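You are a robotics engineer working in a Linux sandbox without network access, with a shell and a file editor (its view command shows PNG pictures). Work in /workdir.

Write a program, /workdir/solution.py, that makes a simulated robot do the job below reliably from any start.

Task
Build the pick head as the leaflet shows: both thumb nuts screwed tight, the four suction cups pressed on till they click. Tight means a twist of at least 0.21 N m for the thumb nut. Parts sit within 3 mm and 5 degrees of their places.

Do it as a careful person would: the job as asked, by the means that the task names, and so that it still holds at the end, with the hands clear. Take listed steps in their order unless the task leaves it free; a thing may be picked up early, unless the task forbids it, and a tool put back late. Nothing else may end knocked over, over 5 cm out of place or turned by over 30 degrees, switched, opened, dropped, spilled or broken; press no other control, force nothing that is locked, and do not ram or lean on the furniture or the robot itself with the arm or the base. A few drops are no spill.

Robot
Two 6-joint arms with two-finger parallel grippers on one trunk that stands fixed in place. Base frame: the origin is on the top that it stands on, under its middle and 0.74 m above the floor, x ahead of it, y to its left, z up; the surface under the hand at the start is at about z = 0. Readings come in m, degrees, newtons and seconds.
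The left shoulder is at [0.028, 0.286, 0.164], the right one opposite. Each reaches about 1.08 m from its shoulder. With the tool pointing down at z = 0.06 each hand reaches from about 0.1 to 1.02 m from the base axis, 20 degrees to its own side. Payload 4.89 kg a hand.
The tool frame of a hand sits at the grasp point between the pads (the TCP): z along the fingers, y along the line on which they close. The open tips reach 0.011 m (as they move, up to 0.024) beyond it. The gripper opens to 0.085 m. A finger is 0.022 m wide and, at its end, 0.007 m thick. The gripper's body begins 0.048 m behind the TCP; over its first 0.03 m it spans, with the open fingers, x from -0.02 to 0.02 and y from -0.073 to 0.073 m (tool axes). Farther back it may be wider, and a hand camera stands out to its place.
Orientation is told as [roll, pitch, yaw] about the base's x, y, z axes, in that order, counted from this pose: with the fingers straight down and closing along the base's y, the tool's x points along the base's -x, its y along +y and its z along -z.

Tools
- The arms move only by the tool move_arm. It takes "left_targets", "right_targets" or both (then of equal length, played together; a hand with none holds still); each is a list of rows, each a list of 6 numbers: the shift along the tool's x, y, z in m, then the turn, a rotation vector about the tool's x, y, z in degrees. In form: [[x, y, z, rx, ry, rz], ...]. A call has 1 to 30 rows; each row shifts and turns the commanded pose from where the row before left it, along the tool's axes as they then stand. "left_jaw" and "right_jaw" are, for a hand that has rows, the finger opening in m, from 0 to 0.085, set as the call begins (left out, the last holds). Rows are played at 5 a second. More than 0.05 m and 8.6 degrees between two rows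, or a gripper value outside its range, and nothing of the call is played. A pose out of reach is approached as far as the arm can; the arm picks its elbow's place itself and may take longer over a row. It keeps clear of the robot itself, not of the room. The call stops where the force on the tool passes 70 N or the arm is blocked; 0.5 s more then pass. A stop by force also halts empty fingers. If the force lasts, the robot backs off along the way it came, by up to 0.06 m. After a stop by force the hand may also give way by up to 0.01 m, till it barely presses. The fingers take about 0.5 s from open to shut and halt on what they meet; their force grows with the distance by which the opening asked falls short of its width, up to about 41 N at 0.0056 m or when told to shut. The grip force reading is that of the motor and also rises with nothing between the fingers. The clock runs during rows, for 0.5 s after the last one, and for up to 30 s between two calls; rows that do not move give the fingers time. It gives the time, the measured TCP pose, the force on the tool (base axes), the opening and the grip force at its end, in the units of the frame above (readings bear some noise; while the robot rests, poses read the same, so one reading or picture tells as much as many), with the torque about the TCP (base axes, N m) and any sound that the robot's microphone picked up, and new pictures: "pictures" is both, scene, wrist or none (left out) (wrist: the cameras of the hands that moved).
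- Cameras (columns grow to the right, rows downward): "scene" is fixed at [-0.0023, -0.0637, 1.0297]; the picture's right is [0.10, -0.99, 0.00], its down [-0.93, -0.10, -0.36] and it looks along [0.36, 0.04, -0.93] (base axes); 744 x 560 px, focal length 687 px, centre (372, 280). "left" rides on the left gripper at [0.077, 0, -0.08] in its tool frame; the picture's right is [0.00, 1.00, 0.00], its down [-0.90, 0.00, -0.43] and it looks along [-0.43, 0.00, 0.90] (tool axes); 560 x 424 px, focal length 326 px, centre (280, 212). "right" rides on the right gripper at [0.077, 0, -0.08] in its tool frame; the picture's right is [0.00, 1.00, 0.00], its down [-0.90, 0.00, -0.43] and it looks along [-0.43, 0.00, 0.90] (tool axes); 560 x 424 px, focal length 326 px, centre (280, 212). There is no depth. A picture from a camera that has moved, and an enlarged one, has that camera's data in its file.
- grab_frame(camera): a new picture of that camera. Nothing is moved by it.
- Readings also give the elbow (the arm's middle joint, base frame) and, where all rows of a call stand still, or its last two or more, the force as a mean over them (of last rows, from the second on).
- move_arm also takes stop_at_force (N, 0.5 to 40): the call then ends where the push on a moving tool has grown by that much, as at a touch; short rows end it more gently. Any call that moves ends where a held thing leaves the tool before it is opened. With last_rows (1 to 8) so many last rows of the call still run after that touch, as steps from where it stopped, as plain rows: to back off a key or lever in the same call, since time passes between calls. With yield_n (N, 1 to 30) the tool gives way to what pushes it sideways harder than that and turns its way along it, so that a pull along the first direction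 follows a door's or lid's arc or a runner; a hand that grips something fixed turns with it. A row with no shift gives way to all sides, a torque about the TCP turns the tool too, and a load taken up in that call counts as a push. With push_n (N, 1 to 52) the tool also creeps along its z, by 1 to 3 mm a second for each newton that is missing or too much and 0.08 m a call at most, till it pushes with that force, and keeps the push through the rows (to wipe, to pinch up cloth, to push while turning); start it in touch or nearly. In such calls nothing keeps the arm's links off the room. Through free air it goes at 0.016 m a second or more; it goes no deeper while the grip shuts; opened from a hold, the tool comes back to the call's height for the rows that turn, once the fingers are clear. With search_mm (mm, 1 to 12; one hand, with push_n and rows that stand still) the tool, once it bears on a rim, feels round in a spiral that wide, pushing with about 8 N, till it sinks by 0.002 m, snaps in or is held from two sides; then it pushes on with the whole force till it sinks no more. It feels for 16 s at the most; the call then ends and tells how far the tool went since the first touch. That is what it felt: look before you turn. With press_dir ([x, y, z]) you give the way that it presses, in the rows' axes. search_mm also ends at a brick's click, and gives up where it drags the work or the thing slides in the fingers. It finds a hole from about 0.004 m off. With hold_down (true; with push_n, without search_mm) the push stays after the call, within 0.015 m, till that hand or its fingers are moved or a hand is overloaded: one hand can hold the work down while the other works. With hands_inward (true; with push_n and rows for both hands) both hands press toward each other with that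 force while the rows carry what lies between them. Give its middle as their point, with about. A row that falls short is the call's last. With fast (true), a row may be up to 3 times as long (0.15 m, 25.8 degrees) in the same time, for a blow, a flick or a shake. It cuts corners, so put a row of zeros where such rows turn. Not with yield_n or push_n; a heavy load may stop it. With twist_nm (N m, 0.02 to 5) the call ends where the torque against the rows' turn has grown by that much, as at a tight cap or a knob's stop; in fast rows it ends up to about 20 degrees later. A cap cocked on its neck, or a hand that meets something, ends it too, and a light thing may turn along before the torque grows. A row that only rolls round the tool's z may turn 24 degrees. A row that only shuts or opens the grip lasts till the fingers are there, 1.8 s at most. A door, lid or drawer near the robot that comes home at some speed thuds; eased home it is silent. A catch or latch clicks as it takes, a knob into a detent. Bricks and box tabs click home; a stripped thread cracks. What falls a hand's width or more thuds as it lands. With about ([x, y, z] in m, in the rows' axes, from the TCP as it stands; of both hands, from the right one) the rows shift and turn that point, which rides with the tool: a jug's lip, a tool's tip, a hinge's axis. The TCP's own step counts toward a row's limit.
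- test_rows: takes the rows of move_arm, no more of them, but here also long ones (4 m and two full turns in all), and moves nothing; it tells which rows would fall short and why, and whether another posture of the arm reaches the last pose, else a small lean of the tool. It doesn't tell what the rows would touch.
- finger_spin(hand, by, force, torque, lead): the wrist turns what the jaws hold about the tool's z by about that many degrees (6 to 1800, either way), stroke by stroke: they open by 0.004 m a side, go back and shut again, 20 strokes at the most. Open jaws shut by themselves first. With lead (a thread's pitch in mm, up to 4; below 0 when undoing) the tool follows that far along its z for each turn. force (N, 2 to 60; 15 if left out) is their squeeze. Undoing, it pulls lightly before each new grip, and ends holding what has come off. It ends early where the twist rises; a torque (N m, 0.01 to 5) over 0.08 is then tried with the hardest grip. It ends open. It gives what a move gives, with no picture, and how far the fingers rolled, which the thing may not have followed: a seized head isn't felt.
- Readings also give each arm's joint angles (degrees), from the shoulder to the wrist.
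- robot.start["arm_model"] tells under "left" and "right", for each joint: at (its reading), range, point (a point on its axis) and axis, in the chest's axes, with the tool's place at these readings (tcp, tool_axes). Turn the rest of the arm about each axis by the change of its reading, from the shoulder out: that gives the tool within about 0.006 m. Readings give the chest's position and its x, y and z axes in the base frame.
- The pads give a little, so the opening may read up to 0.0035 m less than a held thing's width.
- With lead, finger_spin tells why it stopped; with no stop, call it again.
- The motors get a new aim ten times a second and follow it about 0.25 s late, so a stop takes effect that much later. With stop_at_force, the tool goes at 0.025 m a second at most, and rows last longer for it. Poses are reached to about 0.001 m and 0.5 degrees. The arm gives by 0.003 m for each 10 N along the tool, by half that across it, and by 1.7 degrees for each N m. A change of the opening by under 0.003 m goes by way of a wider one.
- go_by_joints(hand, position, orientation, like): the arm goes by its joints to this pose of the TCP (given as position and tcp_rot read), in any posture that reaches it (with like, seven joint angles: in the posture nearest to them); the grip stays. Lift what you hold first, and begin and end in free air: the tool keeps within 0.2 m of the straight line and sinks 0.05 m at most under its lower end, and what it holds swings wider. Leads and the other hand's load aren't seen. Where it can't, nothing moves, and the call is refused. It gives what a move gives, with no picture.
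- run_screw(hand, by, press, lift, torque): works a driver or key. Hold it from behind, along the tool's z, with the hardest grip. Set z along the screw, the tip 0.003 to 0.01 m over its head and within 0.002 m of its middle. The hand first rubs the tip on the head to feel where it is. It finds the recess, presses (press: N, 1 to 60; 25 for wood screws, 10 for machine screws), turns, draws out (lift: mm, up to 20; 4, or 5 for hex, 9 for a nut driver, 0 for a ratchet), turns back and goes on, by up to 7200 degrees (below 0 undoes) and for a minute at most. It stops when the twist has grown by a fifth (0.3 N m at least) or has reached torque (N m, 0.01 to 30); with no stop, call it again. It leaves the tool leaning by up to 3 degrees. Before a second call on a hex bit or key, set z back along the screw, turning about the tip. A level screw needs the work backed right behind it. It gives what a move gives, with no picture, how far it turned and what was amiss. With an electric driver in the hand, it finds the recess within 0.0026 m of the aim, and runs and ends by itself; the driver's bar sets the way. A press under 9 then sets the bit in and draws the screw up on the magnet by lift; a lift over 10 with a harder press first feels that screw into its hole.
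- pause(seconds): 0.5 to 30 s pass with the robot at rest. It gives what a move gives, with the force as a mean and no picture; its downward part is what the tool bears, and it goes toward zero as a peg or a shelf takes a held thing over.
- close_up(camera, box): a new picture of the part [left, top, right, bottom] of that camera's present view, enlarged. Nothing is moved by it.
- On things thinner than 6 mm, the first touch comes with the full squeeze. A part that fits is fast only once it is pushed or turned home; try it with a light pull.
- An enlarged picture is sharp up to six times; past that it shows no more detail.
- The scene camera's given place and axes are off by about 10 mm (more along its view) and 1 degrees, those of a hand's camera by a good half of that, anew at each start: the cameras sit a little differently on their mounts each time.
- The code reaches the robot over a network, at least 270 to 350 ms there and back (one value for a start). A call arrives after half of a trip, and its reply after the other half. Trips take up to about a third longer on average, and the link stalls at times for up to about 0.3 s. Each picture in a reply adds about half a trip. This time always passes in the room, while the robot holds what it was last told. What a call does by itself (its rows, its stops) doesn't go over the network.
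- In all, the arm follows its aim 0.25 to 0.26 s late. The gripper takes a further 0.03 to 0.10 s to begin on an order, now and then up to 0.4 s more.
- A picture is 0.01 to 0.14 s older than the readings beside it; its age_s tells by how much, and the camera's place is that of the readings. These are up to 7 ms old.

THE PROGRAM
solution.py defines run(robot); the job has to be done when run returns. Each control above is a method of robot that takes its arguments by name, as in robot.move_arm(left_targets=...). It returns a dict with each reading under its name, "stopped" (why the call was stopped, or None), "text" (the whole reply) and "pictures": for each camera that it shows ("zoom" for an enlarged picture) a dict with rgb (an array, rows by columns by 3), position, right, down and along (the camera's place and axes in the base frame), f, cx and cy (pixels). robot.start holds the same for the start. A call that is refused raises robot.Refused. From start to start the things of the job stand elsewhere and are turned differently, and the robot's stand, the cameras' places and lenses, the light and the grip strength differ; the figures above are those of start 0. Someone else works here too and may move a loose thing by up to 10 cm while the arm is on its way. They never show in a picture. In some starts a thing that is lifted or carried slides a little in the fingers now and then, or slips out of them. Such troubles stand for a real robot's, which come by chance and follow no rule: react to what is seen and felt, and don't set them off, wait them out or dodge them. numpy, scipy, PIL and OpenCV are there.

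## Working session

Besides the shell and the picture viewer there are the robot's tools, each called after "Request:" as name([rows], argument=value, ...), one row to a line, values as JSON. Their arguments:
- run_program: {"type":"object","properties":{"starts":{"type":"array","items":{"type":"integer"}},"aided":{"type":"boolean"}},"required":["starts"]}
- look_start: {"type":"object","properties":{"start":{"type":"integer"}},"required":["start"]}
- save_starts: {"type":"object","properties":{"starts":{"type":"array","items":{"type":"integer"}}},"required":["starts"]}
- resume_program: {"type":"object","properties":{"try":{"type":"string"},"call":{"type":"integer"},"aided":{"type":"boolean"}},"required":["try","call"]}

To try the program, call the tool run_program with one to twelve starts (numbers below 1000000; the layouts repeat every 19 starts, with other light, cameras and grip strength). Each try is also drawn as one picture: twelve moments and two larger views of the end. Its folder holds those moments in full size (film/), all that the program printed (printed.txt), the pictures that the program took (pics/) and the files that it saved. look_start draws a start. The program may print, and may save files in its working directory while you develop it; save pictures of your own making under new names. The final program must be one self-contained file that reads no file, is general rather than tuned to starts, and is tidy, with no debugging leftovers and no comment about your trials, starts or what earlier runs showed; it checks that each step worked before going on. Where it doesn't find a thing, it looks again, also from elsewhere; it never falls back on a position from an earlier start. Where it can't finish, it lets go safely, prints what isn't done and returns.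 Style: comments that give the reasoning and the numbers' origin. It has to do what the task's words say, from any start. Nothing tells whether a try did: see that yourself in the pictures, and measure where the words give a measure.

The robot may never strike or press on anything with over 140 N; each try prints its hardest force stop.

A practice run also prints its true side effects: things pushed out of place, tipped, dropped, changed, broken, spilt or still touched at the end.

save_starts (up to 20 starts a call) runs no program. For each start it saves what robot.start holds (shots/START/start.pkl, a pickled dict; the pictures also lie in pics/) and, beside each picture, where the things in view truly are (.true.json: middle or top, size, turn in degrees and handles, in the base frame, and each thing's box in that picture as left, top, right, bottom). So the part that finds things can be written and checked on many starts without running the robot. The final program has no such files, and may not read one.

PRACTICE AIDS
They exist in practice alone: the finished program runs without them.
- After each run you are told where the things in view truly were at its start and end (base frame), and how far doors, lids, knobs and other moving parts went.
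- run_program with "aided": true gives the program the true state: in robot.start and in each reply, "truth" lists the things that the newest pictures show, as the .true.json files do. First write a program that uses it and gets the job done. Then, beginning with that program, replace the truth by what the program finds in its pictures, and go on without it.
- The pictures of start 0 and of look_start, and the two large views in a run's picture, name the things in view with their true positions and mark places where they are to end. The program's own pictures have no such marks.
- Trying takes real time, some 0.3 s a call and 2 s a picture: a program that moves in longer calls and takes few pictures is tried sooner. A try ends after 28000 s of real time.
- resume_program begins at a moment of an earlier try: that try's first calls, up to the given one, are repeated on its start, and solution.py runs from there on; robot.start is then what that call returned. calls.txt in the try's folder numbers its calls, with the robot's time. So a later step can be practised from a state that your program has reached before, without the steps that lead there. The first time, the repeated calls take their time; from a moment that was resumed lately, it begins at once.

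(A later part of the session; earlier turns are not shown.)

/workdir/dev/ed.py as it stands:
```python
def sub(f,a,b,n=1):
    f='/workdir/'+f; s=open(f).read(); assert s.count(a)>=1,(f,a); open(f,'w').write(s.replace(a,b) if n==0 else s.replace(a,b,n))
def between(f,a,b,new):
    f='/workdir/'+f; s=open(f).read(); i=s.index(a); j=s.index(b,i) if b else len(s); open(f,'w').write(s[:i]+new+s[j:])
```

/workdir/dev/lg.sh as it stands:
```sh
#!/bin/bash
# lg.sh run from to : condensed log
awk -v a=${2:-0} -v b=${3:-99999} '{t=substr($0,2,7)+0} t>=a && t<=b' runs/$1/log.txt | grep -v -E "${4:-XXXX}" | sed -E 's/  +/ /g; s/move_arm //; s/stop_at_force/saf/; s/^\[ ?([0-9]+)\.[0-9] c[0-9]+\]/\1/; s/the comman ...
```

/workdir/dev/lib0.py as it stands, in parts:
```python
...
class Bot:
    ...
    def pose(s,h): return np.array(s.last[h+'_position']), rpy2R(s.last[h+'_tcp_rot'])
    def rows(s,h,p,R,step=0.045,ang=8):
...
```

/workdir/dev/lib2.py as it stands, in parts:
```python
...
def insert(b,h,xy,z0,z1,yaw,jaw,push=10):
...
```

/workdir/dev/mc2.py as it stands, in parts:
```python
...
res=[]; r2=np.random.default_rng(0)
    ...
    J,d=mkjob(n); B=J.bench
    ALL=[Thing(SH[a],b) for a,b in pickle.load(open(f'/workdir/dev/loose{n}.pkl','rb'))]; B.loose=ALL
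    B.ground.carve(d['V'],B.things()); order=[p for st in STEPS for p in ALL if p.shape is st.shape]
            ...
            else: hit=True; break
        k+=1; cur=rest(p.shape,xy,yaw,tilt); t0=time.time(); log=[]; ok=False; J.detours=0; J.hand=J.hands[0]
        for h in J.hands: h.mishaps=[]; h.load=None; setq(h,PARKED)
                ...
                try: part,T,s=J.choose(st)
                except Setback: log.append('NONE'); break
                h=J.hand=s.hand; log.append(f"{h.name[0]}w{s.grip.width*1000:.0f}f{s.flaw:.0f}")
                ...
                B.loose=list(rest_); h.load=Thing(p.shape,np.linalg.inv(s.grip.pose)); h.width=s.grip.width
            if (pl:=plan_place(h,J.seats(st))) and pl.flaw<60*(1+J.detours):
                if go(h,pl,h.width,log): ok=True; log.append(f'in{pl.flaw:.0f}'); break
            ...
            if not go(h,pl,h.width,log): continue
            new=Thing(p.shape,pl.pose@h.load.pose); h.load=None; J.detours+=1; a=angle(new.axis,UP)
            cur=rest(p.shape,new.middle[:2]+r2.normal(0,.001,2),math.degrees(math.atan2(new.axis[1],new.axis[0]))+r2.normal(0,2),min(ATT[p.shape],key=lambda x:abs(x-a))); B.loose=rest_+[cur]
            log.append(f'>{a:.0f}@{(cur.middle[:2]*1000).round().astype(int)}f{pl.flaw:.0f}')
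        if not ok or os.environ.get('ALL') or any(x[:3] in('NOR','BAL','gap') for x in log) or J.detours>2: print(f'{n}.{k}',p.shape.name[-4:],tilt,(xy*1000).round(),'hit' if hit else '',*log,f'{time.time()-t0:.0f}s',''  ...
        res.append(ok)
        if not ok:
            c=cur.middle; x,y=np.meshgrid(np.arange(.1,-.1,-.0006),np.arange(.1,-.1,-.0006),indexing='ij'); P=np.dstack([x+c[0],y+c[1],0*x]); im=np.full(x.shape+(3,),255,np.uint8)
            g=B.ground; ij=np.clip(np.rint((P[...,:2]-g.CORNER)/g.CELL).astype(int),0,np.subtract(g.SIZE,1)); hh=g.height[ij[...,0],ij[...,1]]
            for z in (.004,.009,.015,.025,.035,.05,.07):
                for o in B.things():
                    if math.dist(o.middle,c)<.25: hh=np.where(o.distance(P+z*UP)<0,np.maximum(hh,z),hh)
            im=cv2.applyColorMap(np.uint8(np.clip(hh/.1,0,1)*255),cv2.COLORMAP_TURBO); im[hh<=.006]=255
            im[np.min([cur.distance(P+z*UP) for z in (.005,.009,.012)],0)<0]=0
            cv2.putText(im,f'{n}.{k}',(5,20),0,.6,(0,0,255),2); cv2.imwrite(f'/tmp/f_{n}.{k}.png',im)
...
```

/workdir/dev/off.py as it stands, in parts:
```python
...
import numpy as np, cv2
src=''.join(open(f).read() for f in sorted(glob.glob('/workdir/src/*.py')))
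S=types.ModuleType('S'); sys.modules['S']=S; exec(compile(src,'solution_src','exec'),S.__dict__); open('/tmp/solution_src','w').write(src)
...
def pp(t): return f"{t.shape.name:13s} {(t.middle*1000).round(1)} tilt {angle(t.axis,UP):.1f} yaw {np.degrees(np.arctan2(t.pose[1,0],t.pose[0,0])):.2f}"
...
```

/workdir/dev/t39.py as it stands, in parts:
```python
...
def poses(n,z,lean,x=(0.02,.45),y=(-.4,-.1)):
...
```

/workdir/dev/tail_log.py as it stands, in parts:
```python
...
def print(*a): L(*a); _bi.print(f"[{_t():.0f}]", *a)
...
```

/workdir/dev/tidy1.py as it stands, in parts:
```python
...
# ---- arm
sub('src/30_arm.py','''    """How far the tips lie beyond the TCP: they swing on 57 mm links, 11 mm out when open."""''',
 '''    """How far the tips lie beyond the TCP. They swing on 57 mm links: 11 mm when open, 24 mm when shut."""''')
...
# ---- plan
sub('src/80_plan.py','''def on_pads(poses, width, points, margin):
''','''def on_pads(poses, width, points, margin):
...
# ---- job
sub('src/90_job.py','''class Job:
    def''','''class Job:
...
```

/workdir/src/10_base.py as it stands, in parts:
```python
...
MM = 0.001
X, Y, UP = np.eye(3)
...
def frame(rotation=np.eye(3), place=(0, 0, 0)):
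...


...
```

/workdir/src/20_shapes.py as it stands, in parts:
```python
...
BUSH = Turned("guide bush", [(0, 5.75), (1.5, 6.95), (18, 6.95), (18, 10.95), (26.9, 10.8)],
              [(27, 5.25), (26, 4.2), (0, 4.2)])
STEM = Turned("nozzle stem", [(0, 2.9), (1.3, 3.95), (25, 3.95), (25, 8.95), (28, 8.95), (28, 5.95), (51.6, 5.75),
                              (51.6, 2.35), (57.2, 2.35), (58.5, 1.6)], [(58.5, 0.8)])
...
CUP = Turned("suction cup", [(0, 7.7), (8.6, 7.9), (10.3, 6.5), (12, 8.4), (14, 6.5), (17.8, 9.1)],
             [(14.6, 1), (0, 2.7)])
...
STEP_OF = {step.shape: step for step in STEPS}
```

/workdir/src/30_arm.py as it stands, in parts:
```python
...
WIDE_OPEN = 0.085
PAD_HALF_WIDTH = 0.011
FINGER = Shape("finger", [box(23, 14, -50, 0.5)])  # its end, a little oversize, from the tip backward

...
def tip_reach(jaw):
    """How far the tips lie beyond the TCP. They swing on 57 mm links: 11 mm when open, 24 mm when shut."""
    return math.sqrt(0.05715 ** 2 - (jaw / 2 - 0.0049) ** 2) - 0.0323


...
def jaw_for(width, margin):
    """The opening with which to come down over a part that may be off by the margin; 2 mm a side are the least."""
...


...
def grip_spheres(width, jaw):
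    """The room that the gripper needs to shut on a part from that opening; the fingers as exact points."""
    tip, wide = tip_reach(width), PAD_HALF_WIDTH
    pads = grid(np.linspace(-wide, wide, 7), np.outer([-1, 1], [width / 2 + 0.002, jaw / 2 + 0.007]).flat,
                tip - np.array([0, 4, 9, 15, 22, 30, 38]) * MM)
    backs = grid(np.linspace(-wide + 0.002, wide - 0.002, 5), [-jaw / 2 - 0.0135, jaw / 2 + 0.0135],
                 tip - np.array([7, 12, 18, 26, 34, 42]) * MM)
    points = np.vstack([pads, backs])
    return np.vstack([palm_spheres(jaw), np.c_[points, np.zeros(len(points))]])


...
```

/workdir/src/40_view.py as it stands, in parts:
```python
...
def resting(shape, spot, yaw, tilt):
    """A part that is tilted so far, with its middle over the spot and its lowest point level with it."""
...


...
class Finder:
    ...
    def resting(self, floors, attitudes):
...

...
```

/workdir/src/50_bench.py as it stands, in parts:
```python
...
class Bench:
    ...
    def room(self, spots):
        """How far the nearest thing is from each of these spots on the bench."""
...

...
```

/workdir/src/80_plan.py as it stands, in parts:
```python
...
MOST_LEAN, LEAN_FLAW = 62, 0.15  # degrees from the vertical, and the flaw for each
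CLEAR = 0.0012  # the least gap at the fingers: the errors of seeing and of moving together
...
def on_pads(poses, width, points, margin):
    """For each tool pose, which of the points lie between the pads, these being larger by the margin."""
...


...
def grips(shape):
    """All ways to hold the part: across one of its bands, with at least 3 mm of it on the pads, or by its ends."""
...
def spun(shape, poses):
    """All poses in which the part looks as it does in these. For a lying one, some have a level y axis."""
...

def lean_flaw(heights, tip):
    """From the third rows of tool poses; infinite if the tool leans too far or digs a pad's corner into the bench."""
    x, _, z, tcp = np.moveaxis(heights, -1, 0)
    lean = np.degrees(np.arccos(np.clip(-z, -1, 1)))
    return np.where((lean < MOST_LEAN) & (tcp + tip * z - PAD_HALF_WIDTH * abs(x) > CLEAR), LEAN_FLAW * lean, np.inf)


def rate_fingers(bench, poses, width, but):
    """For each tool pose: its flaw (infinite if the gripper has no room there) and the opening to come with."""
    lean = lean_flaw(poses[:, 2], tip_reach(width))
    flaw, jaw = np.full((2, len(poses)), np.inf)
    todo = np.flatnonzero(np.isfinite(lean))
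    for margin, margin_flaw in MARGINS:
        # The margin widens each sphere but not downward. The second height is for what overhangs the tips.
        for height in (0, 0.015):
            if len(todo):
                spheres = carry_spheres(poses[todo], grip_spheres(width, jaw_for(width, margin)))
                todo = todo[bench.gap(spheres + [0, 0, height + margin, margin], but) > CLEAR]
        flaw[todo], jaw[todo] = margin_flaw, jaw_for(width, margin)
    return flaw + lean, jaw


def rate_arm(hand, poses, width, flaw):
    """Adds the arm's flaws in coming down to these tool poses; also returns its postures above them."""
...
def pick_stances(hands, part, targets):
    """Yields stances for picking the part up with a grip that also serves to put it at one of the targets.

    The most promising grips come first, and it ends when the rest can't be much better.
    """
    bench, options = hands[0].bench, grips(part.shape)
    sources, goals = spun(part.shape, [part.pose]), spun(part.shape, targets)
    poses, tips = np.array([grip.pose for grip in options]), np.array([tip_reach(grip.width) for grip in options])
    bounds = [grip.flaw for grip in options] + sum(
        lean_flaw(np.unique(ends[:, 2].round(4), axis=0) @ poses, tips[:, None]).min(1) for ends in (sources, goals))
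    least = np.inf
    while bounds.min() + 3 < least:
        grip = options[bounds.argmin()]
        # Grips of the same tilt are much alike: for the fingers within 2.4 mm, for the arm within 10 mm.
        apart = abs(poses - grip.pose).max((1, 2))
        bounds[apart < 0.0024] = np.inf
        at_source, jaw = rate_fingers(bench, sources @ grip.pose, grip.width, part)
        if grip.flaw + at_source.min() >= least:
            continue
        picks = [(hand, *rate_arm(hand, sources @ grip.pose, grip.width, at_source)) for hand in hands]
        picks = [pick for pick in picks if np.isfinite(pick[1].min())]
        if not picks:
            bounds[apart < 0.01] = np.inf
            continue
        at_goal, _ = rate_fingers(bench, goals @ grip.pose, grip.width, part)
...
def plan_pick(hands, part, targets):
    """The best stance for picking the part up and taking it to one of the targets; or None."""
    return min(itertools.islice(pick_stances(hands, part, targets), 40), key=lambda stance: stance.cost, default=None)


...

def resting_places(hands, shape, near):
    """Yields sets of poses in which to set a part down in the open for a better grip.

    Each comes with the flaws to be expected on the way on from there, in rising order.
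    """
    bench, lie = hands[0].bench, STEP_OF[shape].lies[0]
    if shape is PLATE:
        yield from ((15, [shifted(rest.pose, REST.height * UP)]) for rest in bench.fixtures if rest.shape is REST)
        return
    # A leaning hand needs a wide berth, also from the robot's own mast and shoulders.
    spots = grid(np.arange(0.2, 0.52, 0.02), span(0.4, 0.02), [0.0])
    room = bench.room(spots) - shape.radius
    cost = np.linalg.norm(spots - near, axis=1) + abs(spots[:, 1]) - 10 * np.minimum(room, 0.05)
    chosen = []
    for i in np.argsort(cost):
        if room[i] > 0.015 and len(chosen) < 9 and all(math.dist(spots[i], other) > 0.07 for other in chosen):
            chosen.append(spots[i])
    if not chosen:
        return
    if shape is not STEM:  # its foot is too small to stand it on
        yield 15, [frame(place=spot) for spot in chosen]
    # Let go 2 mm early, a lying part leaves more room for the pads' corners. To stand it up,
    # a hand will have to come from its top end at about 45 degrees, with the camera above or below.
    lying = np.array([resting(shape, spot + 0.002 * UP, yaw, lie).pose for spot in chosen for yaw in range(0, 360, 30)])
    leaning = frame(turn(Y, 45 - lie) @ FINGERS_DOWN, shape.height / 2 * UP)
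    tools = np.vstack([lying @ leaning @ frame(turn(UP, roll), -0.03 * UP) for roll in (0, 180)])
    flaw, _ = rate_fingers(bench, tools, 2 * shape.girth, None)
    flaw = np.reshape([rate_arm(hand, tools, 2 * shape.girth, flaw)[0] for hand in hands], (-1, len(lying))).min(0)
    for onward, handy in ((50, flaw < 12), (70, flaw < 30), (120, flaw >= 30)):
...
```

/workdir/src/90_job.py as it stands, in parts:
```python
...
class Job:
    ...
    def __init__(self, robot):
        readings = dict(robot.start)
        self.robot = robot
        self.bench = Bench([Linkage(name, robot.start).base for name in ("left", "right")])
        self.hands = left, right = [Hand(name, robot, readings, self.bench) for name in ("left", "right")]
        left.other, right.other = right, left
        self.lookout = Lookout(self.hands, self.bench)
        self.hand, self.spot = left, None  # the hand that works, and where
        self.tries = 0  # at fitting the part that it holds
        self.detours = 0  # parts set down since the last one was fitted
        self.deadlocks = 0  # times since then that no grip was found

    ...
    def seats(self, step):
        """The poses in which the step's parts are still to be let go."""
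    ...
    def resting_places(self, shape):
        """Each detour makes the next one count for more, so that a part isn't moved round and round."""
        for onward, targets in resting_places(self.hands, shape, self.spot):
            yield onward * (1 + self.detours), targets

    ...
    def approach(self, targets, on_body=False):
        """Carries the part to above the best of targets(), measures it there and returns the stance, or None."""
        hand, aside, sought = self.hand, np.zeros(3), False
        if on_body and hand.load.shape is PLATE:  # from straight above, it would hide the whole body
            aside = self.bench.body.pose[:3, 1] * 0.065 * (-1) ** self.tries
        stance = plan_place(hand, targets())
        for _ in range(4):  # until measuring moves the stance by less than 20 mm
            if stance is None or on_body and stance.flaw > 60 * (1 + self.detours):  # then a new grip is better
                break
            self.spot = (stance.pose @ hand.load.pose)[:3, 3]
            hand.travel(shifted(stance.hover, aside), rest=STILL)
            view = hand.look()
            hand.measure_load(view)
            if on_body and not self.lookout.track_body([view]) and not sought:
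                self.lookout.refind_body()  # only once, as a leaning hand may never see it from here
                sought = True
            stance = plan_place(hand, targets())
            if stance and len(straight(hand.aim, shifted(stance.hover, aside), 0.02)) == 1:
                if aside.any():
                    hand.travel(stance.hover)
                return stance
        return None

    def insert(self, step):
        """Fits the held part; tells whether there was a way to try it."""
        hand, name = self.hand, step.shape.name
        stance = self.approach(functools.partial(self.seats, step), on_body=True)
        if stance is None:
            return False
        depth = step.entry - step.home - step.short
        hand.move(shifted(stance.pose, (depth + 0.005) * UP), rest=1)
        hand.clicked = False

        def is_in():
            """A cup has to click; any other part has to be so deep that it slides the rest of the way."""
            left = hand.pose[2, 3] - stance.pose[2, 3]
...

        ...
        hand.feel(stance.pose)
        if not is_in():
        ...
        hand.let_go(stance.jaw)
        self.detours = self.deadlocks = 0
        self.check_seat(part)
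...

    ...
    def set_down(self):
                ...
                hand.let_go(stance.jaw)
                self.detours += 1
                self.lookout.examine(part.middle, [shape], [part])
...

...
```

```bash
cd /workdir; W=190 dev/lg.sh 031_start1708 240 900 'track_body|spot |recheck (plate|cup|stem)|saf.: 6\} at .*T-?[0-9.]+$|_jaw.: 0.0| seat |insert' | head -90
```

```text
245 setback: the guide bush has left the fingers
245 recover
247 review [329. 402. 80.]
266 spot_parts
266 examine [243. 583. 28.]
293 #21 search bush [246.3 580.3 21.5] t18.3 L0.38
309 #22 search bush [244.1 580. 21. ] t8.2 L0.35
309 examine [240. 547. 18.]
326 #23 search bush [244.2 539.6 21.6] t8.6 L0.40
341 #24 search bush [246.9 541.1 21.2] t5.0 L0.34
341 examine [246. 499. 28.]
361 #25 search bush [243.1 499.8 17.2] t14.0 L0.30
361 examine [390. 553. 40.]
373 #26 search bush [384.4 546.1 16.6] t79.6 L0.27
373 examine [309. 394. 8.]
386 #27 search bush [314.5 394.8 9.4] t78.0 L0.80
386 pick bush [314.5 394.8 9.4] t78.0 left [307. 386. 32.] lean15 jaw34 f6 w22 gf4
395 #28 _rck/recheck bush [314.8 395.2 9.4] t78.0 d[0.2 0.4] -0.0 L0.90 
399 l {'saf': 6} at [306.5 386.1 32.3] [14.7, -2.7, 16.5] op34.0 F[-0.2, 1.6, 0.4] T0.02
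406 set_down
410 #29 load bush [460.7 380.7 75. ] t77.9 d[ 0. -0. 0.] 0.0 L0.77
410 l {'saf': 6} at [451.8 373.8 34. ] [-0.2, -3.0, 30.1] op21.0 F[1.2, -0.1, -0.1] T0.02
418 examine [461. 379. 10.]
425 #30 search bush [462.3 377. 9.1] t77.5 L0.93
425 pick bush [462.3 377. 9.1] t77.5 left [448. 368. 29.] lean17 jaw34 f16 w22 gf4
431 #31 _rck/recheck bush [462.1 376.9 9.1] t77.5 d[-0.2 -0.1] 0.0 L0.80 
434 l {'saf': 6} at [448. 367.4 27.8] [0.0, 17.4, -146.6] op33.8 F[0.5, 0.5, -1.0] T-0.01
445 #32 load bush [279.5 -50.6 103.5] t0.1 d[0. 0. 0.] 0.0 L0.73
448 l {'saf': 6} at [290.6 -36.8 70.1] [0.1, -60.0, -135.0] op22.1 F[0.5, 1.1, -0.3] T0.01 stopped in row 3 (left hand): the force on the tool changed by as much as was asked; 
449 l {'saf': 12} at [289.5 -36.6 69.2] [0.1, -60.0, -135.0] op22.1 F[0.6, 0.6, -1.0] T0.02 stopped in row 3 (left hand): the force on the tool changed by as much as was asked; 
451 l {'push_n': 12, 'search_mm': 3} at [289.8 -39.4 57. ] [0.1, -61.3, -135.4] op22.1 F[0.2, 0.6, 1.4] T0.0 the left tool went since the first touch: [0.0003, -0.0026, -0.0091] stopped in r
463 pick stem [145.5 183.2 29.3] t0.0 right [146. 183. 55.] lean0 jaw24 f2 w12 gf2
486 r {'saf': 6} at [143.6 184.3 52.6] [-0.1, 0.2, -1.3] op24.4 F[-0.3, -0.8, 0.2] T-0.02
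496 #38 load stem [280.9 61.1 117.2] t0.0 d[-0. -0. -0.] 0.0 L0.36
499 r {'saf': 6} at [277.5 60.2 76.8] [0.0, 0.2, -45.0] op11.9 F[-0.7, 0.4, -0.2] T0.01
506 pick stem [382.5 246.3 29.3] t0.0 right [383. 246. 55.] lean0 jaw24 f2 w12 gf2
514 r {'saf': 6} at [381.6 247.4 55.1] [-0.1, 0.0, -82.2] op24.3 F[-0.4, 0.6, -0.6] T0.0
524 #43 load stem [273.3 22.5 118.2] t0.2 d[ 0. -0. 0.] 0.0 L0.32
527 r {'saf': 6} at [280.3 23. 80.2] [0.2, 0.0, -120.2] op11.8 F[1.1, 0.1, -0.3] T0.0
534 pick stem [122.9 227.3 29.3] t0.0 right [123. 227. 55.] lean0 jaw24 f6 w12 gf2
542 r {'saf': 6} at [123.9 227.1 56.4] [-0.2, 0.0, -99.6] op24.4 F[1.1, 0.1, -0.1] T0.01
553 #48 load stem [279. -11.1 121.7] t0.2 d[0. 0. 0.] 0.0 L0.37
556 r {'saf': 6} at [280.7 -12.6 80.5] [0.2, 0.0, -120.1] op11.5 F[-0.1, -0.5, -1.4] T0.01
563 pick stem [247. 392.9 29.3] t0.0 left [249. 389. 57.] lean15 jaw24 f10 w12 gf5
582 l {'saf': 6} at [249.4 389.2 56.9] [0.1, -15.0, 118.5] op24.0 F[0.2, 0.4, -0.5] T-0.04
596 #53 load stem [280.5 -49.3 115.5] t0.2 d[0. 0. 0.] 0.0 L0.51
599 l {'saf': 6} at [277.4 -45.6 81.5] [0.3, -15.1, -60.1] op11.5 F[-0.9, 0.5, -0.5] T0.01
606 pick plate [418.1 42.1 18. ] t0.0 left [418. 42. 32.] lean0 jaw42 f0 w30 gf0
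614 l {'saf': 6} at [418.5 42.5 31.2] [-0.1, -0.2, -99.5] op42.4 F[-0.2, 0.1, -0.2] T-0.02
623 #58 load plate [346. 5. 117.] t0.3 d[-0. 0. -0.] 0.0 L0.89
628 l {'saf': 6} at [279.5 6.2 66.8] [0.0, -0.3, -89.8] op29.9 F[0.3, -1.3, -1.0] T-0.06
636 pick nut [ 415.9 -339.4 7. ] t0.0 left [ 416. -339. 26.] lean0 jaw40 f2 w28 gf2
641 #62 _rck/recheck nut [ 416.1 -339.7 7. ] t0.0 d[ 0.2 -0.3] -0.0 L0.85 
644 l {'saf': 6} at [ 415.7 -340.5 25.5] [0.1, 0.1, -73.3] op39.3 F[0.7, -0.4, 0.8] T0.0
654 #63 load nut [280.9 -96.9 136.3] t0.0 d[0. 0. 0.] 0.0 L0.74
658 l {'saf': 6} at [280. -94.9 90.6] [0.0, 0.0, -59.8] op26.9 F[0.1, -1.1, -0.3] T-0.03
664 pick nut [ 168.8 -352.4 7. ] t0.0 right [ 175. -346. 28.] lean30 jaw40 f23 w28 gf10
686 #67 _rck/recheck nut [ 168.6 -352.4 7. ] t0.0 d[-0.2 0. ] -0.0 L0.85 
690 r {'saf': 6} at [ 175. -344.5 29. ] [0.0, -29.8, -136.8] op39.7 F[-0.3, 1.0, -0.1] T-0.01
695 setback: the fingers didn't get the thumb nut
695 recover
698 review [ 169. -352. 7.]
730 #68 review nut [ 168.6 -352.4 7. ] t0.0 d[0. 0.] 0.0 L0.00 NO
730 spot_parts
730 pick nut [ 115.5 -322.3 7. ] t0.0 left [ 121. -312. 29.] lean30 jaw40 f27 w28 gf12
756 #69 _rck/recheck nut [ 115.2 -322.5 7. ] t0.0 d[-0.3 -0.3] -0.0 L0.83 
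762 l {'saf': 6} at [ 119.7 -311.9 70.3] [0.1, -29.9, -120.9] op39.6 F[0.9, -0.4, -0.4] T0.02 left hand out of reach, approached as far as the arm can: row 8 (row 8: the arm would meet the r
765 setback: the left arm fell short
765 recover
767 review [ 115. -322. 7.]
780 #70 review nut [ 115.3 -322.3 7. ] t0.0 d[0.1 0.2] 0.0 L0.94 
780 spot_parts
780 pick nut [ 115.3 -322.3 7. ] t0.0 left [ 121. -312. 27.] lean45 jaw40 f50 w28 gf11
804 #71 _rck/recheck nut [ 115.2 -322.4 7. ] t0.0 d[-0.1 -0. ] -0.0 L0.86 
812 l {'saf': 6} at [ 123.6 -310. 29.3] [-0.1, 44.9, 59.5] op39.9 F[-0.2, 0.1, 1.1] T0.02
817 l {} at [ 122.5 -309.9 40.6] [-0.1, 44.9, 59.5] op27.8 F[-0.1, 0.0, -0.9] T0.0 left hand out of reach, approached as far as the arm can: row 1 (row 1: the arm would meet the robot's body
820 setback: the left arm fell short
820 recover
820 l {'saf': 6} at [ 126.7 -306.4 92.8] [-0.1, 44.9, 59.5] op27.8 F[0.3, 0.2, -0.5] T-0.01
833 #72 load nut [280.6 101.8 135.6] t0.3 d[ 0. -0. -0.] 0.0 L0.78
837 l {'saf': 6} at [293.5 113.2 94.1] [0.2, 45.1, 30.0] op27.2 F[0.6, -0.8, 0.8] T0.0 stopped in row 3 (left hand): the force on the tool changed by as much as was asked; 
842 tighten nut [-100. 0. 71.] t0.0
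851 l {'saf': 6} at [278.1 -94.2 91.8] [0.2, -0.1, -30.3] op36.0 F[-0.1, -0.1, -0.5] T0.03
853 finger_spin l {'by': 1800, 'lead': 1.25, 'torque': 0.32} at [278.9 -94.8 87.6] [0.1, -0.7, 159.9] op41.5 F[-0.1, 0.5, -0.3] T0.01 fingers rolled: 1070.0 strokes: 7
```

```bash
cd /workdir
cd dev; cat > t55.py <<'E'
from off import *
def table(shape,lie,n=9):
    st=STEP_OF[shape]; p=resting(shape,np.array([.3,0,0]),0,lie); src=spun(shape,[p.pose]); goal=spun(shape,[frame(place=(.3,0,st.home+st.short))]); rows=[]
    for g in grips(shape):
        tip=tip_reach(g.width); a=lean_flaw((src@g.pose)[:,2],tip); b=lean_flaw((goal@g.pose)[:,2],tip)
        if np.isfinite(a.min()+b.min()) and abs(g.width-st.bands[0][2]*MM)<1e-6:
            lo,hi,w=np.array(st.bands[0])*MM; band=np.linspace(lo,hi,241)[:,None]*UP; P=(src@g.pose)[a.argmin()]
            c=[band[on_pads(g.pose[None],w,band,m)[0],2]*1000 for m in(0,-MM,-2*MM)]
            rows.append((round(g.flaw+a.min()+b.min(),1),round(g.flaw,1),round(a.min()/LEAN_FLAW),round(b.min()/LEAN_FLAW),'corner',round((P[2,3]+tip*P[2,2]-.011*abs(P[2,0]))*1000,1),[(round(x.min(),1).item(),round(x.max(),1).item()) if len(x) else None for x in c]))
    print(shape.name)
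    for r in sorted(rows,key=first)[:n]: print(*r)
table(STEM,98,14); table(BUSH,78,5); table(CUP,86,5)
E
OMP_NUM_THREADS=1 timeout 500 python3 t55.py
```

```text
nozzle stem
30.5 12.9 58 60 corner 1.6 [(38.1, 52.0), (40.1, 51.5), (42.1, 50.3)]
30.5 12.9 58 60 corner 1.6 [(38.1, 52.0), (40.1, 51.5), (42.1, 50.3)]
30.8 14.6 48 60 corner 1.3 [(40.1, 52.0), (42.1, 51.5), (44.1, 50.3)]
30.8 14.6 48 60 corner 1.3 [(40.1, 52.0), (42.1, 51.5), (44.1, 50.3)]
31.0 16.3 38 60 corner 1.3 [(42.1, 52.0), (44.1, 51.5), (46.1, 50.3)]
31.0 16.3 38 60 corner 1.3 [(42.1, 52.0), (44.1, 51.5), (46.1, 50.3)]
32.7 18.0 38 60 corner 2.1 [(44.1, 52.0), (46.1, 51.5), (48.1, 50.3)]
32.7 17.0 59 45 corner 1.4 [(37.2, 49.8), (38.6, 48.4), (40.1, 47.0)]
32.7 17.0 59 45 corner 1.4 [(37.2, 49.8), (38.6, 48.4), (40.1, 47.0)]
32.7 18.0 38 60 corner 2.1 [(44.1, 52.0), (46.1, 51.5), (48.1, 50.3)]
32.8 17.1 59 45 corner 1.5 [(41.5, 52.0), (42.9, 51.3), (44.3, 49.8)]
32.8 17.1 59 45 corner 1.5 [(41.5, 52.0), (42.9, 51.3), (44.3, 49.8)]
33.5 18.8 53 45 corner 1.3 [(42.9, 52.0), (44.3, 51.3), (45.7, 49.8)]
33.5 18.8 53 45 corner 1.3 [(42.9, 52.0), (44.3, 51.3), (45.7, 49.8)]
guide bush
13.2 1.5 18 60 corner 1.2 [(18.0, 27.0), (18.0, 27.0), (18.0, 27.0)]
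13.2 1.5 18 60 corner 1.2 [(18.0, 27.0), (18.0, 27.0), (18.0, 27.0)]
14.2 2.5 18 60 corner 3.1 [(18.0, 27.0), (18.0, 27.0), (18.0, 27.0)]
14.2 2.5 18 60 corner 3.1 [(18.0, 27.0), (18.0, 27.0), (18.0, 27.0)]
14.6 2.5 35 45 corner 1.5 [(18.0, 27.0), (18.0, 27.0), (18.3, 27.0)]
suction cup
20.0 3.5 50 60 corner 1.3 [(0.0, 18.0), (0.0, 18.0), (0.0, 17.0)]
20.0 3.5 50 60 corner 1.3 [(0.0, 18.0), (0.0, 18.0), (0.0, 17.0)]
20.2 3.7 50 60 corner 2.0 [(0.0, 18.0), (1.0, 18.0), (3.1, 18.0)]
20.2 3.7 50 60 corner 2.0 [(0.0, 18.0), (1.0, 18.0), (3.1, 18.0)]
22.0 6.7 57 45 corner 1.4 [(0.0, 18.0), (0.5, 17.5), (2.0, 16.0)]
```

```bash
cd /workdir; python3 - <<'E'
import sys; sys.path.insert(0,'/workdir/dev')
from ed import *
sub('src/30_arm.py','return math.sqrt(0.05715 ** 2','return np.sqrt(0.05715 ** 2')
between('src/80_plan.py','def lean_flaw(','def rate_fingers','''def lean_flaw(heights, width):
    """From the third rows of tool poses; infinite if the tool leans too far or digs a fingertip into the bench."""
    x, y, z, tcp = np.moveaxis(heights, -1, 0)
    lean = np.degrees(np.arccos(np.clip(-z, -1, 1)))
    corner = tcp + tip_reach(width) * z - PAD_HALF_WIDTH * abs(x) - (jaw_for(width, 0) / 2 + TIP_THICKNESS) * abs(y)
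    return np.where((lean < MOST_LEAN) & (corner > CLEAR), LEAN_FLAW * lean, np.inf)


''')
sub('src/80_plan.py','lean = lean_flaw(poses[:, 2], tip_reach(width))','lean = lean_flaw(poses[:, 2], width)')
sub('src/80_plan.py','poses, tips = np.array([grip.pose for grip in options]), np.array([tip_reach(grip.width) for grip in options])','poses, widths = np.array([grip.pose for grip in options]), np.array([[grip.width] for grip in options])')
sub('src/80_plan.py','@ poses, tips[:, None]).min(1)','@ poses, widths).min(1)')
sub('src/30_arm.py','PAD_HALF_WIDTH = 0.011\n','PAD_HALF_WIDTH, TIP_THICKNESS = 0.011, 0.007\n')
sub('src/30_arm.py','jaw / 2 + 0.007]','jaw / 2 + TIP_THICKNESS]')
sub('dev/t55.py','(src@g.pose)[:,2],tip)','(src@g.pose)[:,2],g.width)'); sub('dev/t55.py','(goal@g.pose)[:,2],tip)','(goal@g.pose)[:,2],g.width)')
E
awk 'length>120' src/*.py; cd dev; OMP_NUM_THREADS=1 timeout 500 python3 t55.py | uniq; nproc; free -g | head -2; (OMP_NUM_THREADS=1 timeout 520 python3 mc2.py 5 14 0 1 2 4 > /tmp/mcA.txt &  OMP_NUM_THREADS=1 timeout 520 python3 mc2.py 6 14 7 10 11 18 > /tmp/mcB.txt; wait); cut -c1-170 /tmp/mcA.txt /tmp/mcB.txt
```

```text
nozzle stem
31.0 16.3 38 60 corner 1.3 [(42.1, 52.0), (44.1, 51.5), (46.1, 50.3)]
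32.7 18.0 38 60 corner 2.1 [(44.1, 52.0), (46.1, 51.5), (48.1, 50.3)]
33.5 18.8 53 45 corner 1.3 [(42.9, 52.0), (44.3, 51.3), (45.7, 49.8)]
34.5 19.8 53 45 corner 1.7 [(40.1, 49.8), (41.5, 48.4), (42.9, 47.0)]
35.6 20.9 53 45 corner 2.3 [(41.5, 49.8), (42.9, 48.4), (44.3, 47.0)]
36.6 21.9 53 45 corner 2.5 [(37.2, 46.3), (38.6, 44.9), (40.1, 43.5)]
37.3 22.6 53 45 corner 2.9 [(42.9, 49.8), (44.3, 48.4), (45.7, 47.0)]
guide bush
13.2 1.5 18 60 corner 1.2 [(18.0, 27.0), (18.0, 27.0), (18.0, 27.0)]
14.2 2.5 18 60 corner 3.1 [(18.0, 27.0), (18.0, 27.0), (18.0, 27.0)]
15.2 3.5 18 60 corner 1.8 [(18.0, 27.0), (18.0, 27.0), (18.0, 27.0)]
suction cup
22.6 9.7 26 60 corner 1.8 [(3.1, 18.0), (5.0, 18.0), (7.0, 17.0)]
22.9 10.0 26 60 corner 1.8 [(5.0, 18.0), (7.0, 18.0), (9.1, 18.0)]
24.9 12.0 26 60 corner 2.7 [(5.0, 18.0), (7.0, 18.0), (9.1, 17.0)]
2
               total        used        free      shared  buff/cache   available
Mem:               3           0           2           0           1           3
0.12 stem 97.7 [218. 312.] hit rw8f24 >98@[201 159]f1 rw12f11 >98@[201 140]f1 rw12f11 >98@[199 140]f1 rw12f11 >98@[199 140]f1 rw12f11 >98@[201 140]f1 rw12f11 >98@[199 140
1.3 stem 97.7 [380. 160.]  rw12f11 >98@[202 221]f1 rw12f11 >98@[199 240]f1 rw12f11 >98@[199 240]f1 rw12f11 >98@[201 239]f1 rw12f11 >98@[200 239]f1 rw12f11 >98@[200 240]f1
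2.1 bush 180.0 [354. 173.] hit rw22f16 >180@[421 179]f0 rw14f47 >180@[420 182]f7 rw14f47 >180@[419 180]f7 rw14f47 >180@[420 179]f7 rw14f47 >180@[419 181]f7 rw14f47 >180@[
2.8 stem 97.7 [192.  37.]  lw12f47 gap31 in9 0s 
2.12 stem 97.7 [75.  0.]  lw8f95 gap17 BALK rw8f95 gap17 BALK rw8f111 gap17 BALK lw8f120 gap18 BALK rw8f132 gap18 BALK lw8f140 gap17 BALK rw8f150 gap17 BALK 43s <<<<<<
0.9285714285714286 56
7.8 stem 97.7 [ 97. 225.]  rw12f67 gap25 BALK rw58f23 >98@[201  99]f1 rw12f41 in9 3s 
7.9  cup 86 [ 163. -363.]  lw18f39 gap31 in7 2s 
11.9 bush 180.0 [151. 357.]  rw14f57 gap31 >78@[199  21]f6 rw22f16 in4 1s 
1.0 56
```

```bash
cd /workdir/dev; cat t14.py | head -20; cat > /tmp/dbg.py <<'E'
import re
s=open('/workdir/dev/mc2.py').read()
s=s.replace("        res.append(ok)\n","""        res.append(ok)
        part=cur; T=J.seats(st); so,go_=spun(part.shape,[part.pose]),spun(part.shape,T); print(pp(part)); c=0
        for g in sorted(grips(part.shape),key=lambda g:g.flaw):
            a=lean_flaw((so@g.pose)[:,2],g.width).min(); b=lean_flaw((go_@g.pose)[:,2],g.width).min()
            if np.isfinite(a+b):
                f,_=rate_fingers(B,so@g.pose,g.width,part); f2,_=rate_fingers(B,go_@g.pose,g.width,part)
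                print(round(g.flaw,1),round(a/.15),round(b/.15),f.min().round(),f2.min().round(),[(rate_arm(h,so@g.pose,g.width,f)[0].min().round().item(),rate_arm(h,go_@g.pose,g.width,f2)[0].min().round().item()) for h in J.hands]); c+=1
                if c>15: break
""")
open('/workdir/dev/mc2d.py','w').write(s)
E
python3 /tmp/dbg.py; ONLY="1.3 2.1" OMP_NUM_THREADS=1 timeout 520 python3 mc2d.py 5 14 0 1 2 | cut -c1-200
```

```text
from off import *
import types
class Rb:
    Refused=Exception
def mkjob(n):
    d=load(n); r=Rb(); r.start=d['start']; J=Job(r); B=J.bench
    for h in J.hands:
        h.mount=d['mount'][h.name]; h.bench_tint=d['tint'][h.name]
        q=np.degrees(PARKED); h.readings[h.name+'_joint angles']=np.insert(q,2,0)
    K=fixed(n); B.body=K[0]; B.fixtures=[K[1],K[2],K[4]]; B.loose=[K[3]]
    return J,d
if __name__=='__main__':
  for n in map(int,sys.argv[1:]):
    J,d=mkjob(n); B=J.bench; t0=time.time(); ex=[]
    J.lookout.examine=lambda p,s,l=(): ex.append(s[0].name[-4:]+str((p*1000).round().astype(int))+("*" if near_truth(d,p)[1]<.03 else ""))
    J.lookout.spot_parts(d['V'],J.lookout.area()); o=[]
    for p in B.loose[1:]:
        t,dist=near_truth(d,p.middle); e=(p.middle-t['centre'])*1000
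        if t['name']!=p.shape.name or abs(e).max()>1.6 or t['tilt']: o.append(f"{p.shape.name}/{t['name']} {e.round(1)} t{t['tilt']}")
    print(n,len(B.loose)-1,f'{time.time()-t0:.1f}s',o,ex)
1.3 stem 97.7 [380. 160.]  rw12f11 >98@[200 220]f1 rw12f11 >98@[200 239]f1 rw12f11 >98@[201 241]f1 rw12f11 >98@[199 239]f1 rw12f11 >98@[198 240]f1 rw12f47 in9 3s 
nozzle stem   [197.7 239.8   8.7] tilt 97.7 yaw 147.51
16.3 38 60 18.0 9.0 [(18.0, 13.0), (18.0, 13.0)]
16.3 38 60 18.0 9.0 [(inf, 17.0), (18.0, 19.0)]
18.0 38 60 10.0 9.0 [(10.0, 17.0), (10.0, 21.0)]
18.0 38 60 10.0 9.0 [(inf, 17.0), (10.0, 21.0)]
18.8 53 45 inf 7.0 [(inf, 7.0), (inf, 7.0)]
18.8 53 45 inf 7.0 [(inf, 7.0), (inf, 7.0)]
19.8 53 45 inf 7.0 [(inf, 7.0), (inf, 7.0)]
19.8 53 45 inf 7.0 [(inf, 7.0), (inf, 7.0)]
20.9 53 45 inf 7.0 [(inf, 7.0), (inf, 7.0)]
20.9 53 45 inf 7.0 [(inf, 7.0), (inf, 7.0)]
21.9 53 45 inf 11.0 [(inf, 11.0), (inf, 11.0)]
21.9 53 45 inf 11.0 [(inf, 11.0), (inf, 11.0)]
22.6 53 45 inf 7.0 [(inf, 7.0), (inf, 7.0)]
22.6 53 45 inf 7.0 [(inf, 7.0), (inf, 7.0)]
23.0 53 45 inf 7.0 [(inf, 7.0), (inf, 7.0)]
23.0 53 45 inf 7.0 [(inf, 7.0), (inf, 7.0)]
2.1 bush 180.0 [354. 173.] hit rw22f16 >180@[419 179]f0 rw14f47 >180@[420 181]f7 rw14f47 >180@[421 179]f7 rw14f47 >180@[421 180]f7 rw14f47 >180@[419 180]f7 rw14f47 >180@[419 180]f7 rw14f47 >180@[421 1
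guide bush    [420.5 180.2  13.4] tilt 180.0 yaw -139.89
0.5 2
```

```bash
cd /workdir; python3 - <<'E'
import sys; sys.path.insert(0,'/workdir/dev')
from ed import *
sub('src/80_plan.py','''    least = np.inf
    while bounds.min() + 3 < least:
        grip = options[bounds.argmin()]
        # Grips of the same tilt are much alike: for the fingers within 2.4 mm, for the arm within 10 mm.
        apart = abs(poses - grip.pose).max((1, 2))
        bounds[apart < 0.0024] = np.inf
''','''    least, alike = np.inf, 0.0
    while bounds.min() + 3 < least:
        grip = options[bounds.argmin()]
        # Grips of the same tilt are much alike: for the arm within 10 mm, and for the fingers
        # within 2.4 mm. Only the best dozen are worth telling apart more finely.
        apart, alike = abs(poses - grip.pose).max((1, 2)), min(alike + 0.0002, 0.0024)
        bounds[apart < alike] = np.inf
''')
sub('src/80_plan.py','targets), 40)','targets), 60)')
sub('src/80_plan.py','def resting_places(hands, shape, near):\n    """Yields sets of poses in which to set a part down in the open for a better grip.','def resting_places(hands, shape, near, used):\n    """Yields sets of poses in which to set a part down in the open for a better grip, off the spots already used.')
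sub('src/80_plan.py','''        if room[i] > 0.015 and len(chosen) < 9 and all(math.dist(spots[i], other) > 0.07 for other in chosen):''','''        if room[i] > 0.015 and len(chosen) < 9 and all(math.dist(spots[i], other) > 0.07 for other in chosen + used):''')
sub('src/80_plan.py','''    if shape is not STEM:
        yield 120, [resting''','''    if shape is not STEM:  # on its head, it will need a further detour
        yield 170, [resting''')
sub('src/90_job.py','''        self.detours = 0  # parts set down since the last one was fitted''','''        self.detours = []  # where parts were set down since the last one was fitted''')
sub('src/90_job.py','''resting_places(self.hands, shape, self.spot):
            yield onward * (1 + self.detours), targets''','''resting_places(self.hands, shape, self.spot, self.detours[-3:]):
            yield onward * (1 + len(self.detours)), targets''')
sub('src/90_job.py','''            if stance is None or on_body and stance.flaw > 60 * (1 + self.detours):  # then a new grip is better''','''            if stance is None or on_body and stance.flaw > 60 * (1 + len(self.detours)):  # then a new grip is better''')
sub('src/90_job.py','self.detours = self.deadlocks = 0','self.detours, self.deadlocks = [], 0')
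sub('src/90_job.py','self.detours += 1','self.detours.append(part.middle)')
s=open('dev/mc2.py').read(); open('dev/mc2old.py','w').write(s)
s=s.replace('J.detours=0','J.detours=[]; J.deadlocks=9').replace('(1+J.detours)','(1+len(J.detours))').replace('J.detours+=1','J.detours.append(new.middle)').replace('J.detours>2','len(J.detours)>2').replace('except Setback: log','except (Setback,GiveUp): log')
open('dev/mc2.py','w').write(s)
s=open('dev/mc2old.py').read().replace('J.detours=0','J.detours=0; J.deadlocks=9').replace('except Setback: log','except (Setback,GiveUp): log'); open('dev/mc2old.py','w').write(s)
sub('dev/off.py',"glob.glob('/workdir/src/*.py')","glob.glob(__import__('os').environ.get('SRC','/workdir/src')+'/*.py')")
E
grep -n detours src/*.py; awk 'length>120' src/*.py; cd dev; (OMP_NUM_THREADS=1 timeout 560 python3 mc2.py 5 30 0 1 2 4 7 10 11 16 17 18 > /tmp/mcA.txt &  SRC=/workdir/dev/src_v26 OMP_NUM_THREADS=1 timeout 560 python3 mc2old.py 5 30 0 1 2 4 7 10 11 16 17 18 > /tmp/mcB.txt; wait); for f in A B; do echo $f; grep -E "<<<|>.*>.*>" /tmp/mc$f.txt | cut -c1-140; tail -1 /tmp/mc$f.txt | cut -c1-60; done
```

```text
src/90_job.py:9:PATIENCE = 20  # setbacks and detours that one step of the leaflet may have
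src/90_job.py:24:        self.detours = []  # where parts were set down since the last one was fitted
src/90_job.py:73:        for onward, targets in resting_places(self.hands, shape, self.spot, self.detours[-3:]):
src/90_job.py:74:            yield onward * (1 + len(self.detours)), targets
src/90_job.py:163:            if stance is None or on_body and stance.flaw > 60 * (1 + len(self.detours)):  # then a new grip is better
src/90_job.py:204:        self.detours, self.deadlocks = [], 0
src/90_job.py:243:                self.detours.append(part.middle)
A
0.12 stem 97.7 [218. 312.] hit rw8f24 >98@[201 159]f1 rw12f11 >98@[201  60]f1 rw12f11 >98@[459 160]f1 lw12f31 in9 3s 
2.29 stem 97.7 [65. 14.] hit rw58f213 gap5 BALK lw58f213 gap5 BALK rw58f253 gap5 BALK lw58f253 gap5 BALK rw58f293 gap5 BALK lw58f293 gap5 BA
4.1 bush 77.5 [134.  -7.]  lw22f63 gap22 BALK rw22f63 gap22 BALK lw27f66 gap22 BALK rw27f71 gap22 BALK rw22f105 gap19 BALK lw22f107 gap22 BA
4.11 bush 180.0 [89. 23.]  lw14f67 gap23 BALK rw14f68 gap23 BALK lw14f107 gap23 BALK rw14f108 gap23 BALK lw14f148 gap23 BALK rw14f148 gap23 
4.16 bush 77.5 [233. 352.] hit NONE 1s <<<<<<
4.18 bush 77.5 [171. 383.]  NONE 1s <<<<<<
10.23 stem 97.7 [105.  -7.]  rw12f67 gap25 BALK lw12f67 gap25 BALK rw12f107 gap25 BALK lw12f107 gap25 BALK rw12f134 gap21 BALK lw12f138 gap2
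16.13 stem 97.7 [238. 356.] hit NONE 0s <<<<<<
16.16 stem 97.7 [177. 408.] hit NONE 0s <<<<<<
16.25  cup 0 [ 52. -60.]  lw18f65 gap25 BALK lw18f82 gap24 BALK rw18f94 gap20 BALK lw18f122 gap25 BALK rw18f129 gap19 BALK lw18f138 gap24 BA
17.20  cup 86 [99. -5.]  lw18f64 gap20 BALK rw18f64 gap20 BALK lw18f105 gap20 BALK rw18f104 gap20 BALK lw18f144 gap20 BALK rw18f144 gap20 BA
17.26 stem 97.7 [224. 416.] hit NONE 0s <<<<<<
17.28  cup 86 [101.  -5.]  lw18f54 gap23 BALK rw18f54 gap23 BALK rw18f83 gap22 BALK lw18f91 gap22 BALK rw18f113 gap23 BALK lw18f122 gap23 BA
18.23 stem 97.7 [67. 66.]  rw58f66 gap23 BALK lw58f66 gap23 BALK lw12f104 gap16 BALK rw58f106 gap23 BALK lw58f109 gap23 BALK rw58f130 gap17 
18.28  cup 86 [ 205. -502.]  rw18f94 gap22 BALK lw18f123 gap16 BALK rw18f123 gap19 BALK rw18f146 gap22 BALK lw18f163 gap16 BALK rw18f176 gap
0.9533333333333334 300
B
0.12 stem 97.7 [218. 312.] hit rw8f24 >98@[201 159]f1 rw12f11 >98@[201 140]f1 rw12f11 >98@[199 140]f1 rw12f45 in9 3s 
2.29 stem 97.7 [65. 14.] hit rw58f213 gap5 BALK lw58f213 gap5 BALK rw58f253 gap5 BALK lw58f253 gap5 BALK rw58f293 gap5 BALK lw58f293 gap5 BA
4.11 bush 180.0 [89. 23.]  lw14f67 gap23 BALK rw14f68 gap23 BALK lw14f107 gap23 BALK rw14f108 gap23 BALK lw22f46 gap24 BALK rw14f49 gap26 BA
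4.16 bush 77.5 [233. 352.] hit NONE 1s <<<<<<
4.18 bush 77.5 [171. 383.]  NONE 1s <<<<<<
10.14  cup 180 [ 297. -335.] hit rw18f22 >180@[ 376 -380]f2 rw18f29 gap17 BALK gap17 BALK >180@[ 380 -381]f7 rw18f95 gap32 >86@[ 200 -140]f5
10.25 stem 97.7 [118. -27.]  lw8f24 >98@[ 200 -140]f1 lw12f11 >98@[ 200 -142]f1 lw12f11 >98@[ 200 -140]f1 lw12f11 >98@[ 200 -141]f1 lw12f11 
16.13 stem 97.7 [238. 356.] hit NONE 1s <<<<<<
16.16 stem 97.7 [177. 408.] hit NONE 1s <<<<<<
16.23 stem 97.7 [180.  57.] hit NONE 1s <<<<<<
16.25  cup 0 [ 52. -60.]  lw18f65 gap24 BALK lw18f92 gap22 BALK rw18f95 gap19 BALK lw18f122 gap24 BALK rw18f136 gap17 BALK lw18f144 gap19 BA
17.11 stem 97.7 [357. 257.] hit NONE 1s <<<<<<
17.26 stem 97.7 [224. 416.] hit NONE 1s <<<<<<
18.23 stem 97.7 [67. 66.]  rw58f79 gap22 BALK lw58f79 gap22 BALK lw12f104 gap16 BALK rw58f119 gap22 BALK lw58f122 gap22 BALK rw12f148 gap13 
18.28  cup 86 [ 205. -502.]  rw18f109 gap19 BALK lw18f123 gap16 BALK rw18f150 gap19 BALK lw18f163 gap16 BALK rw18f190 gap19 BALK lw18f203 ga
0.9566666666666667 300
```

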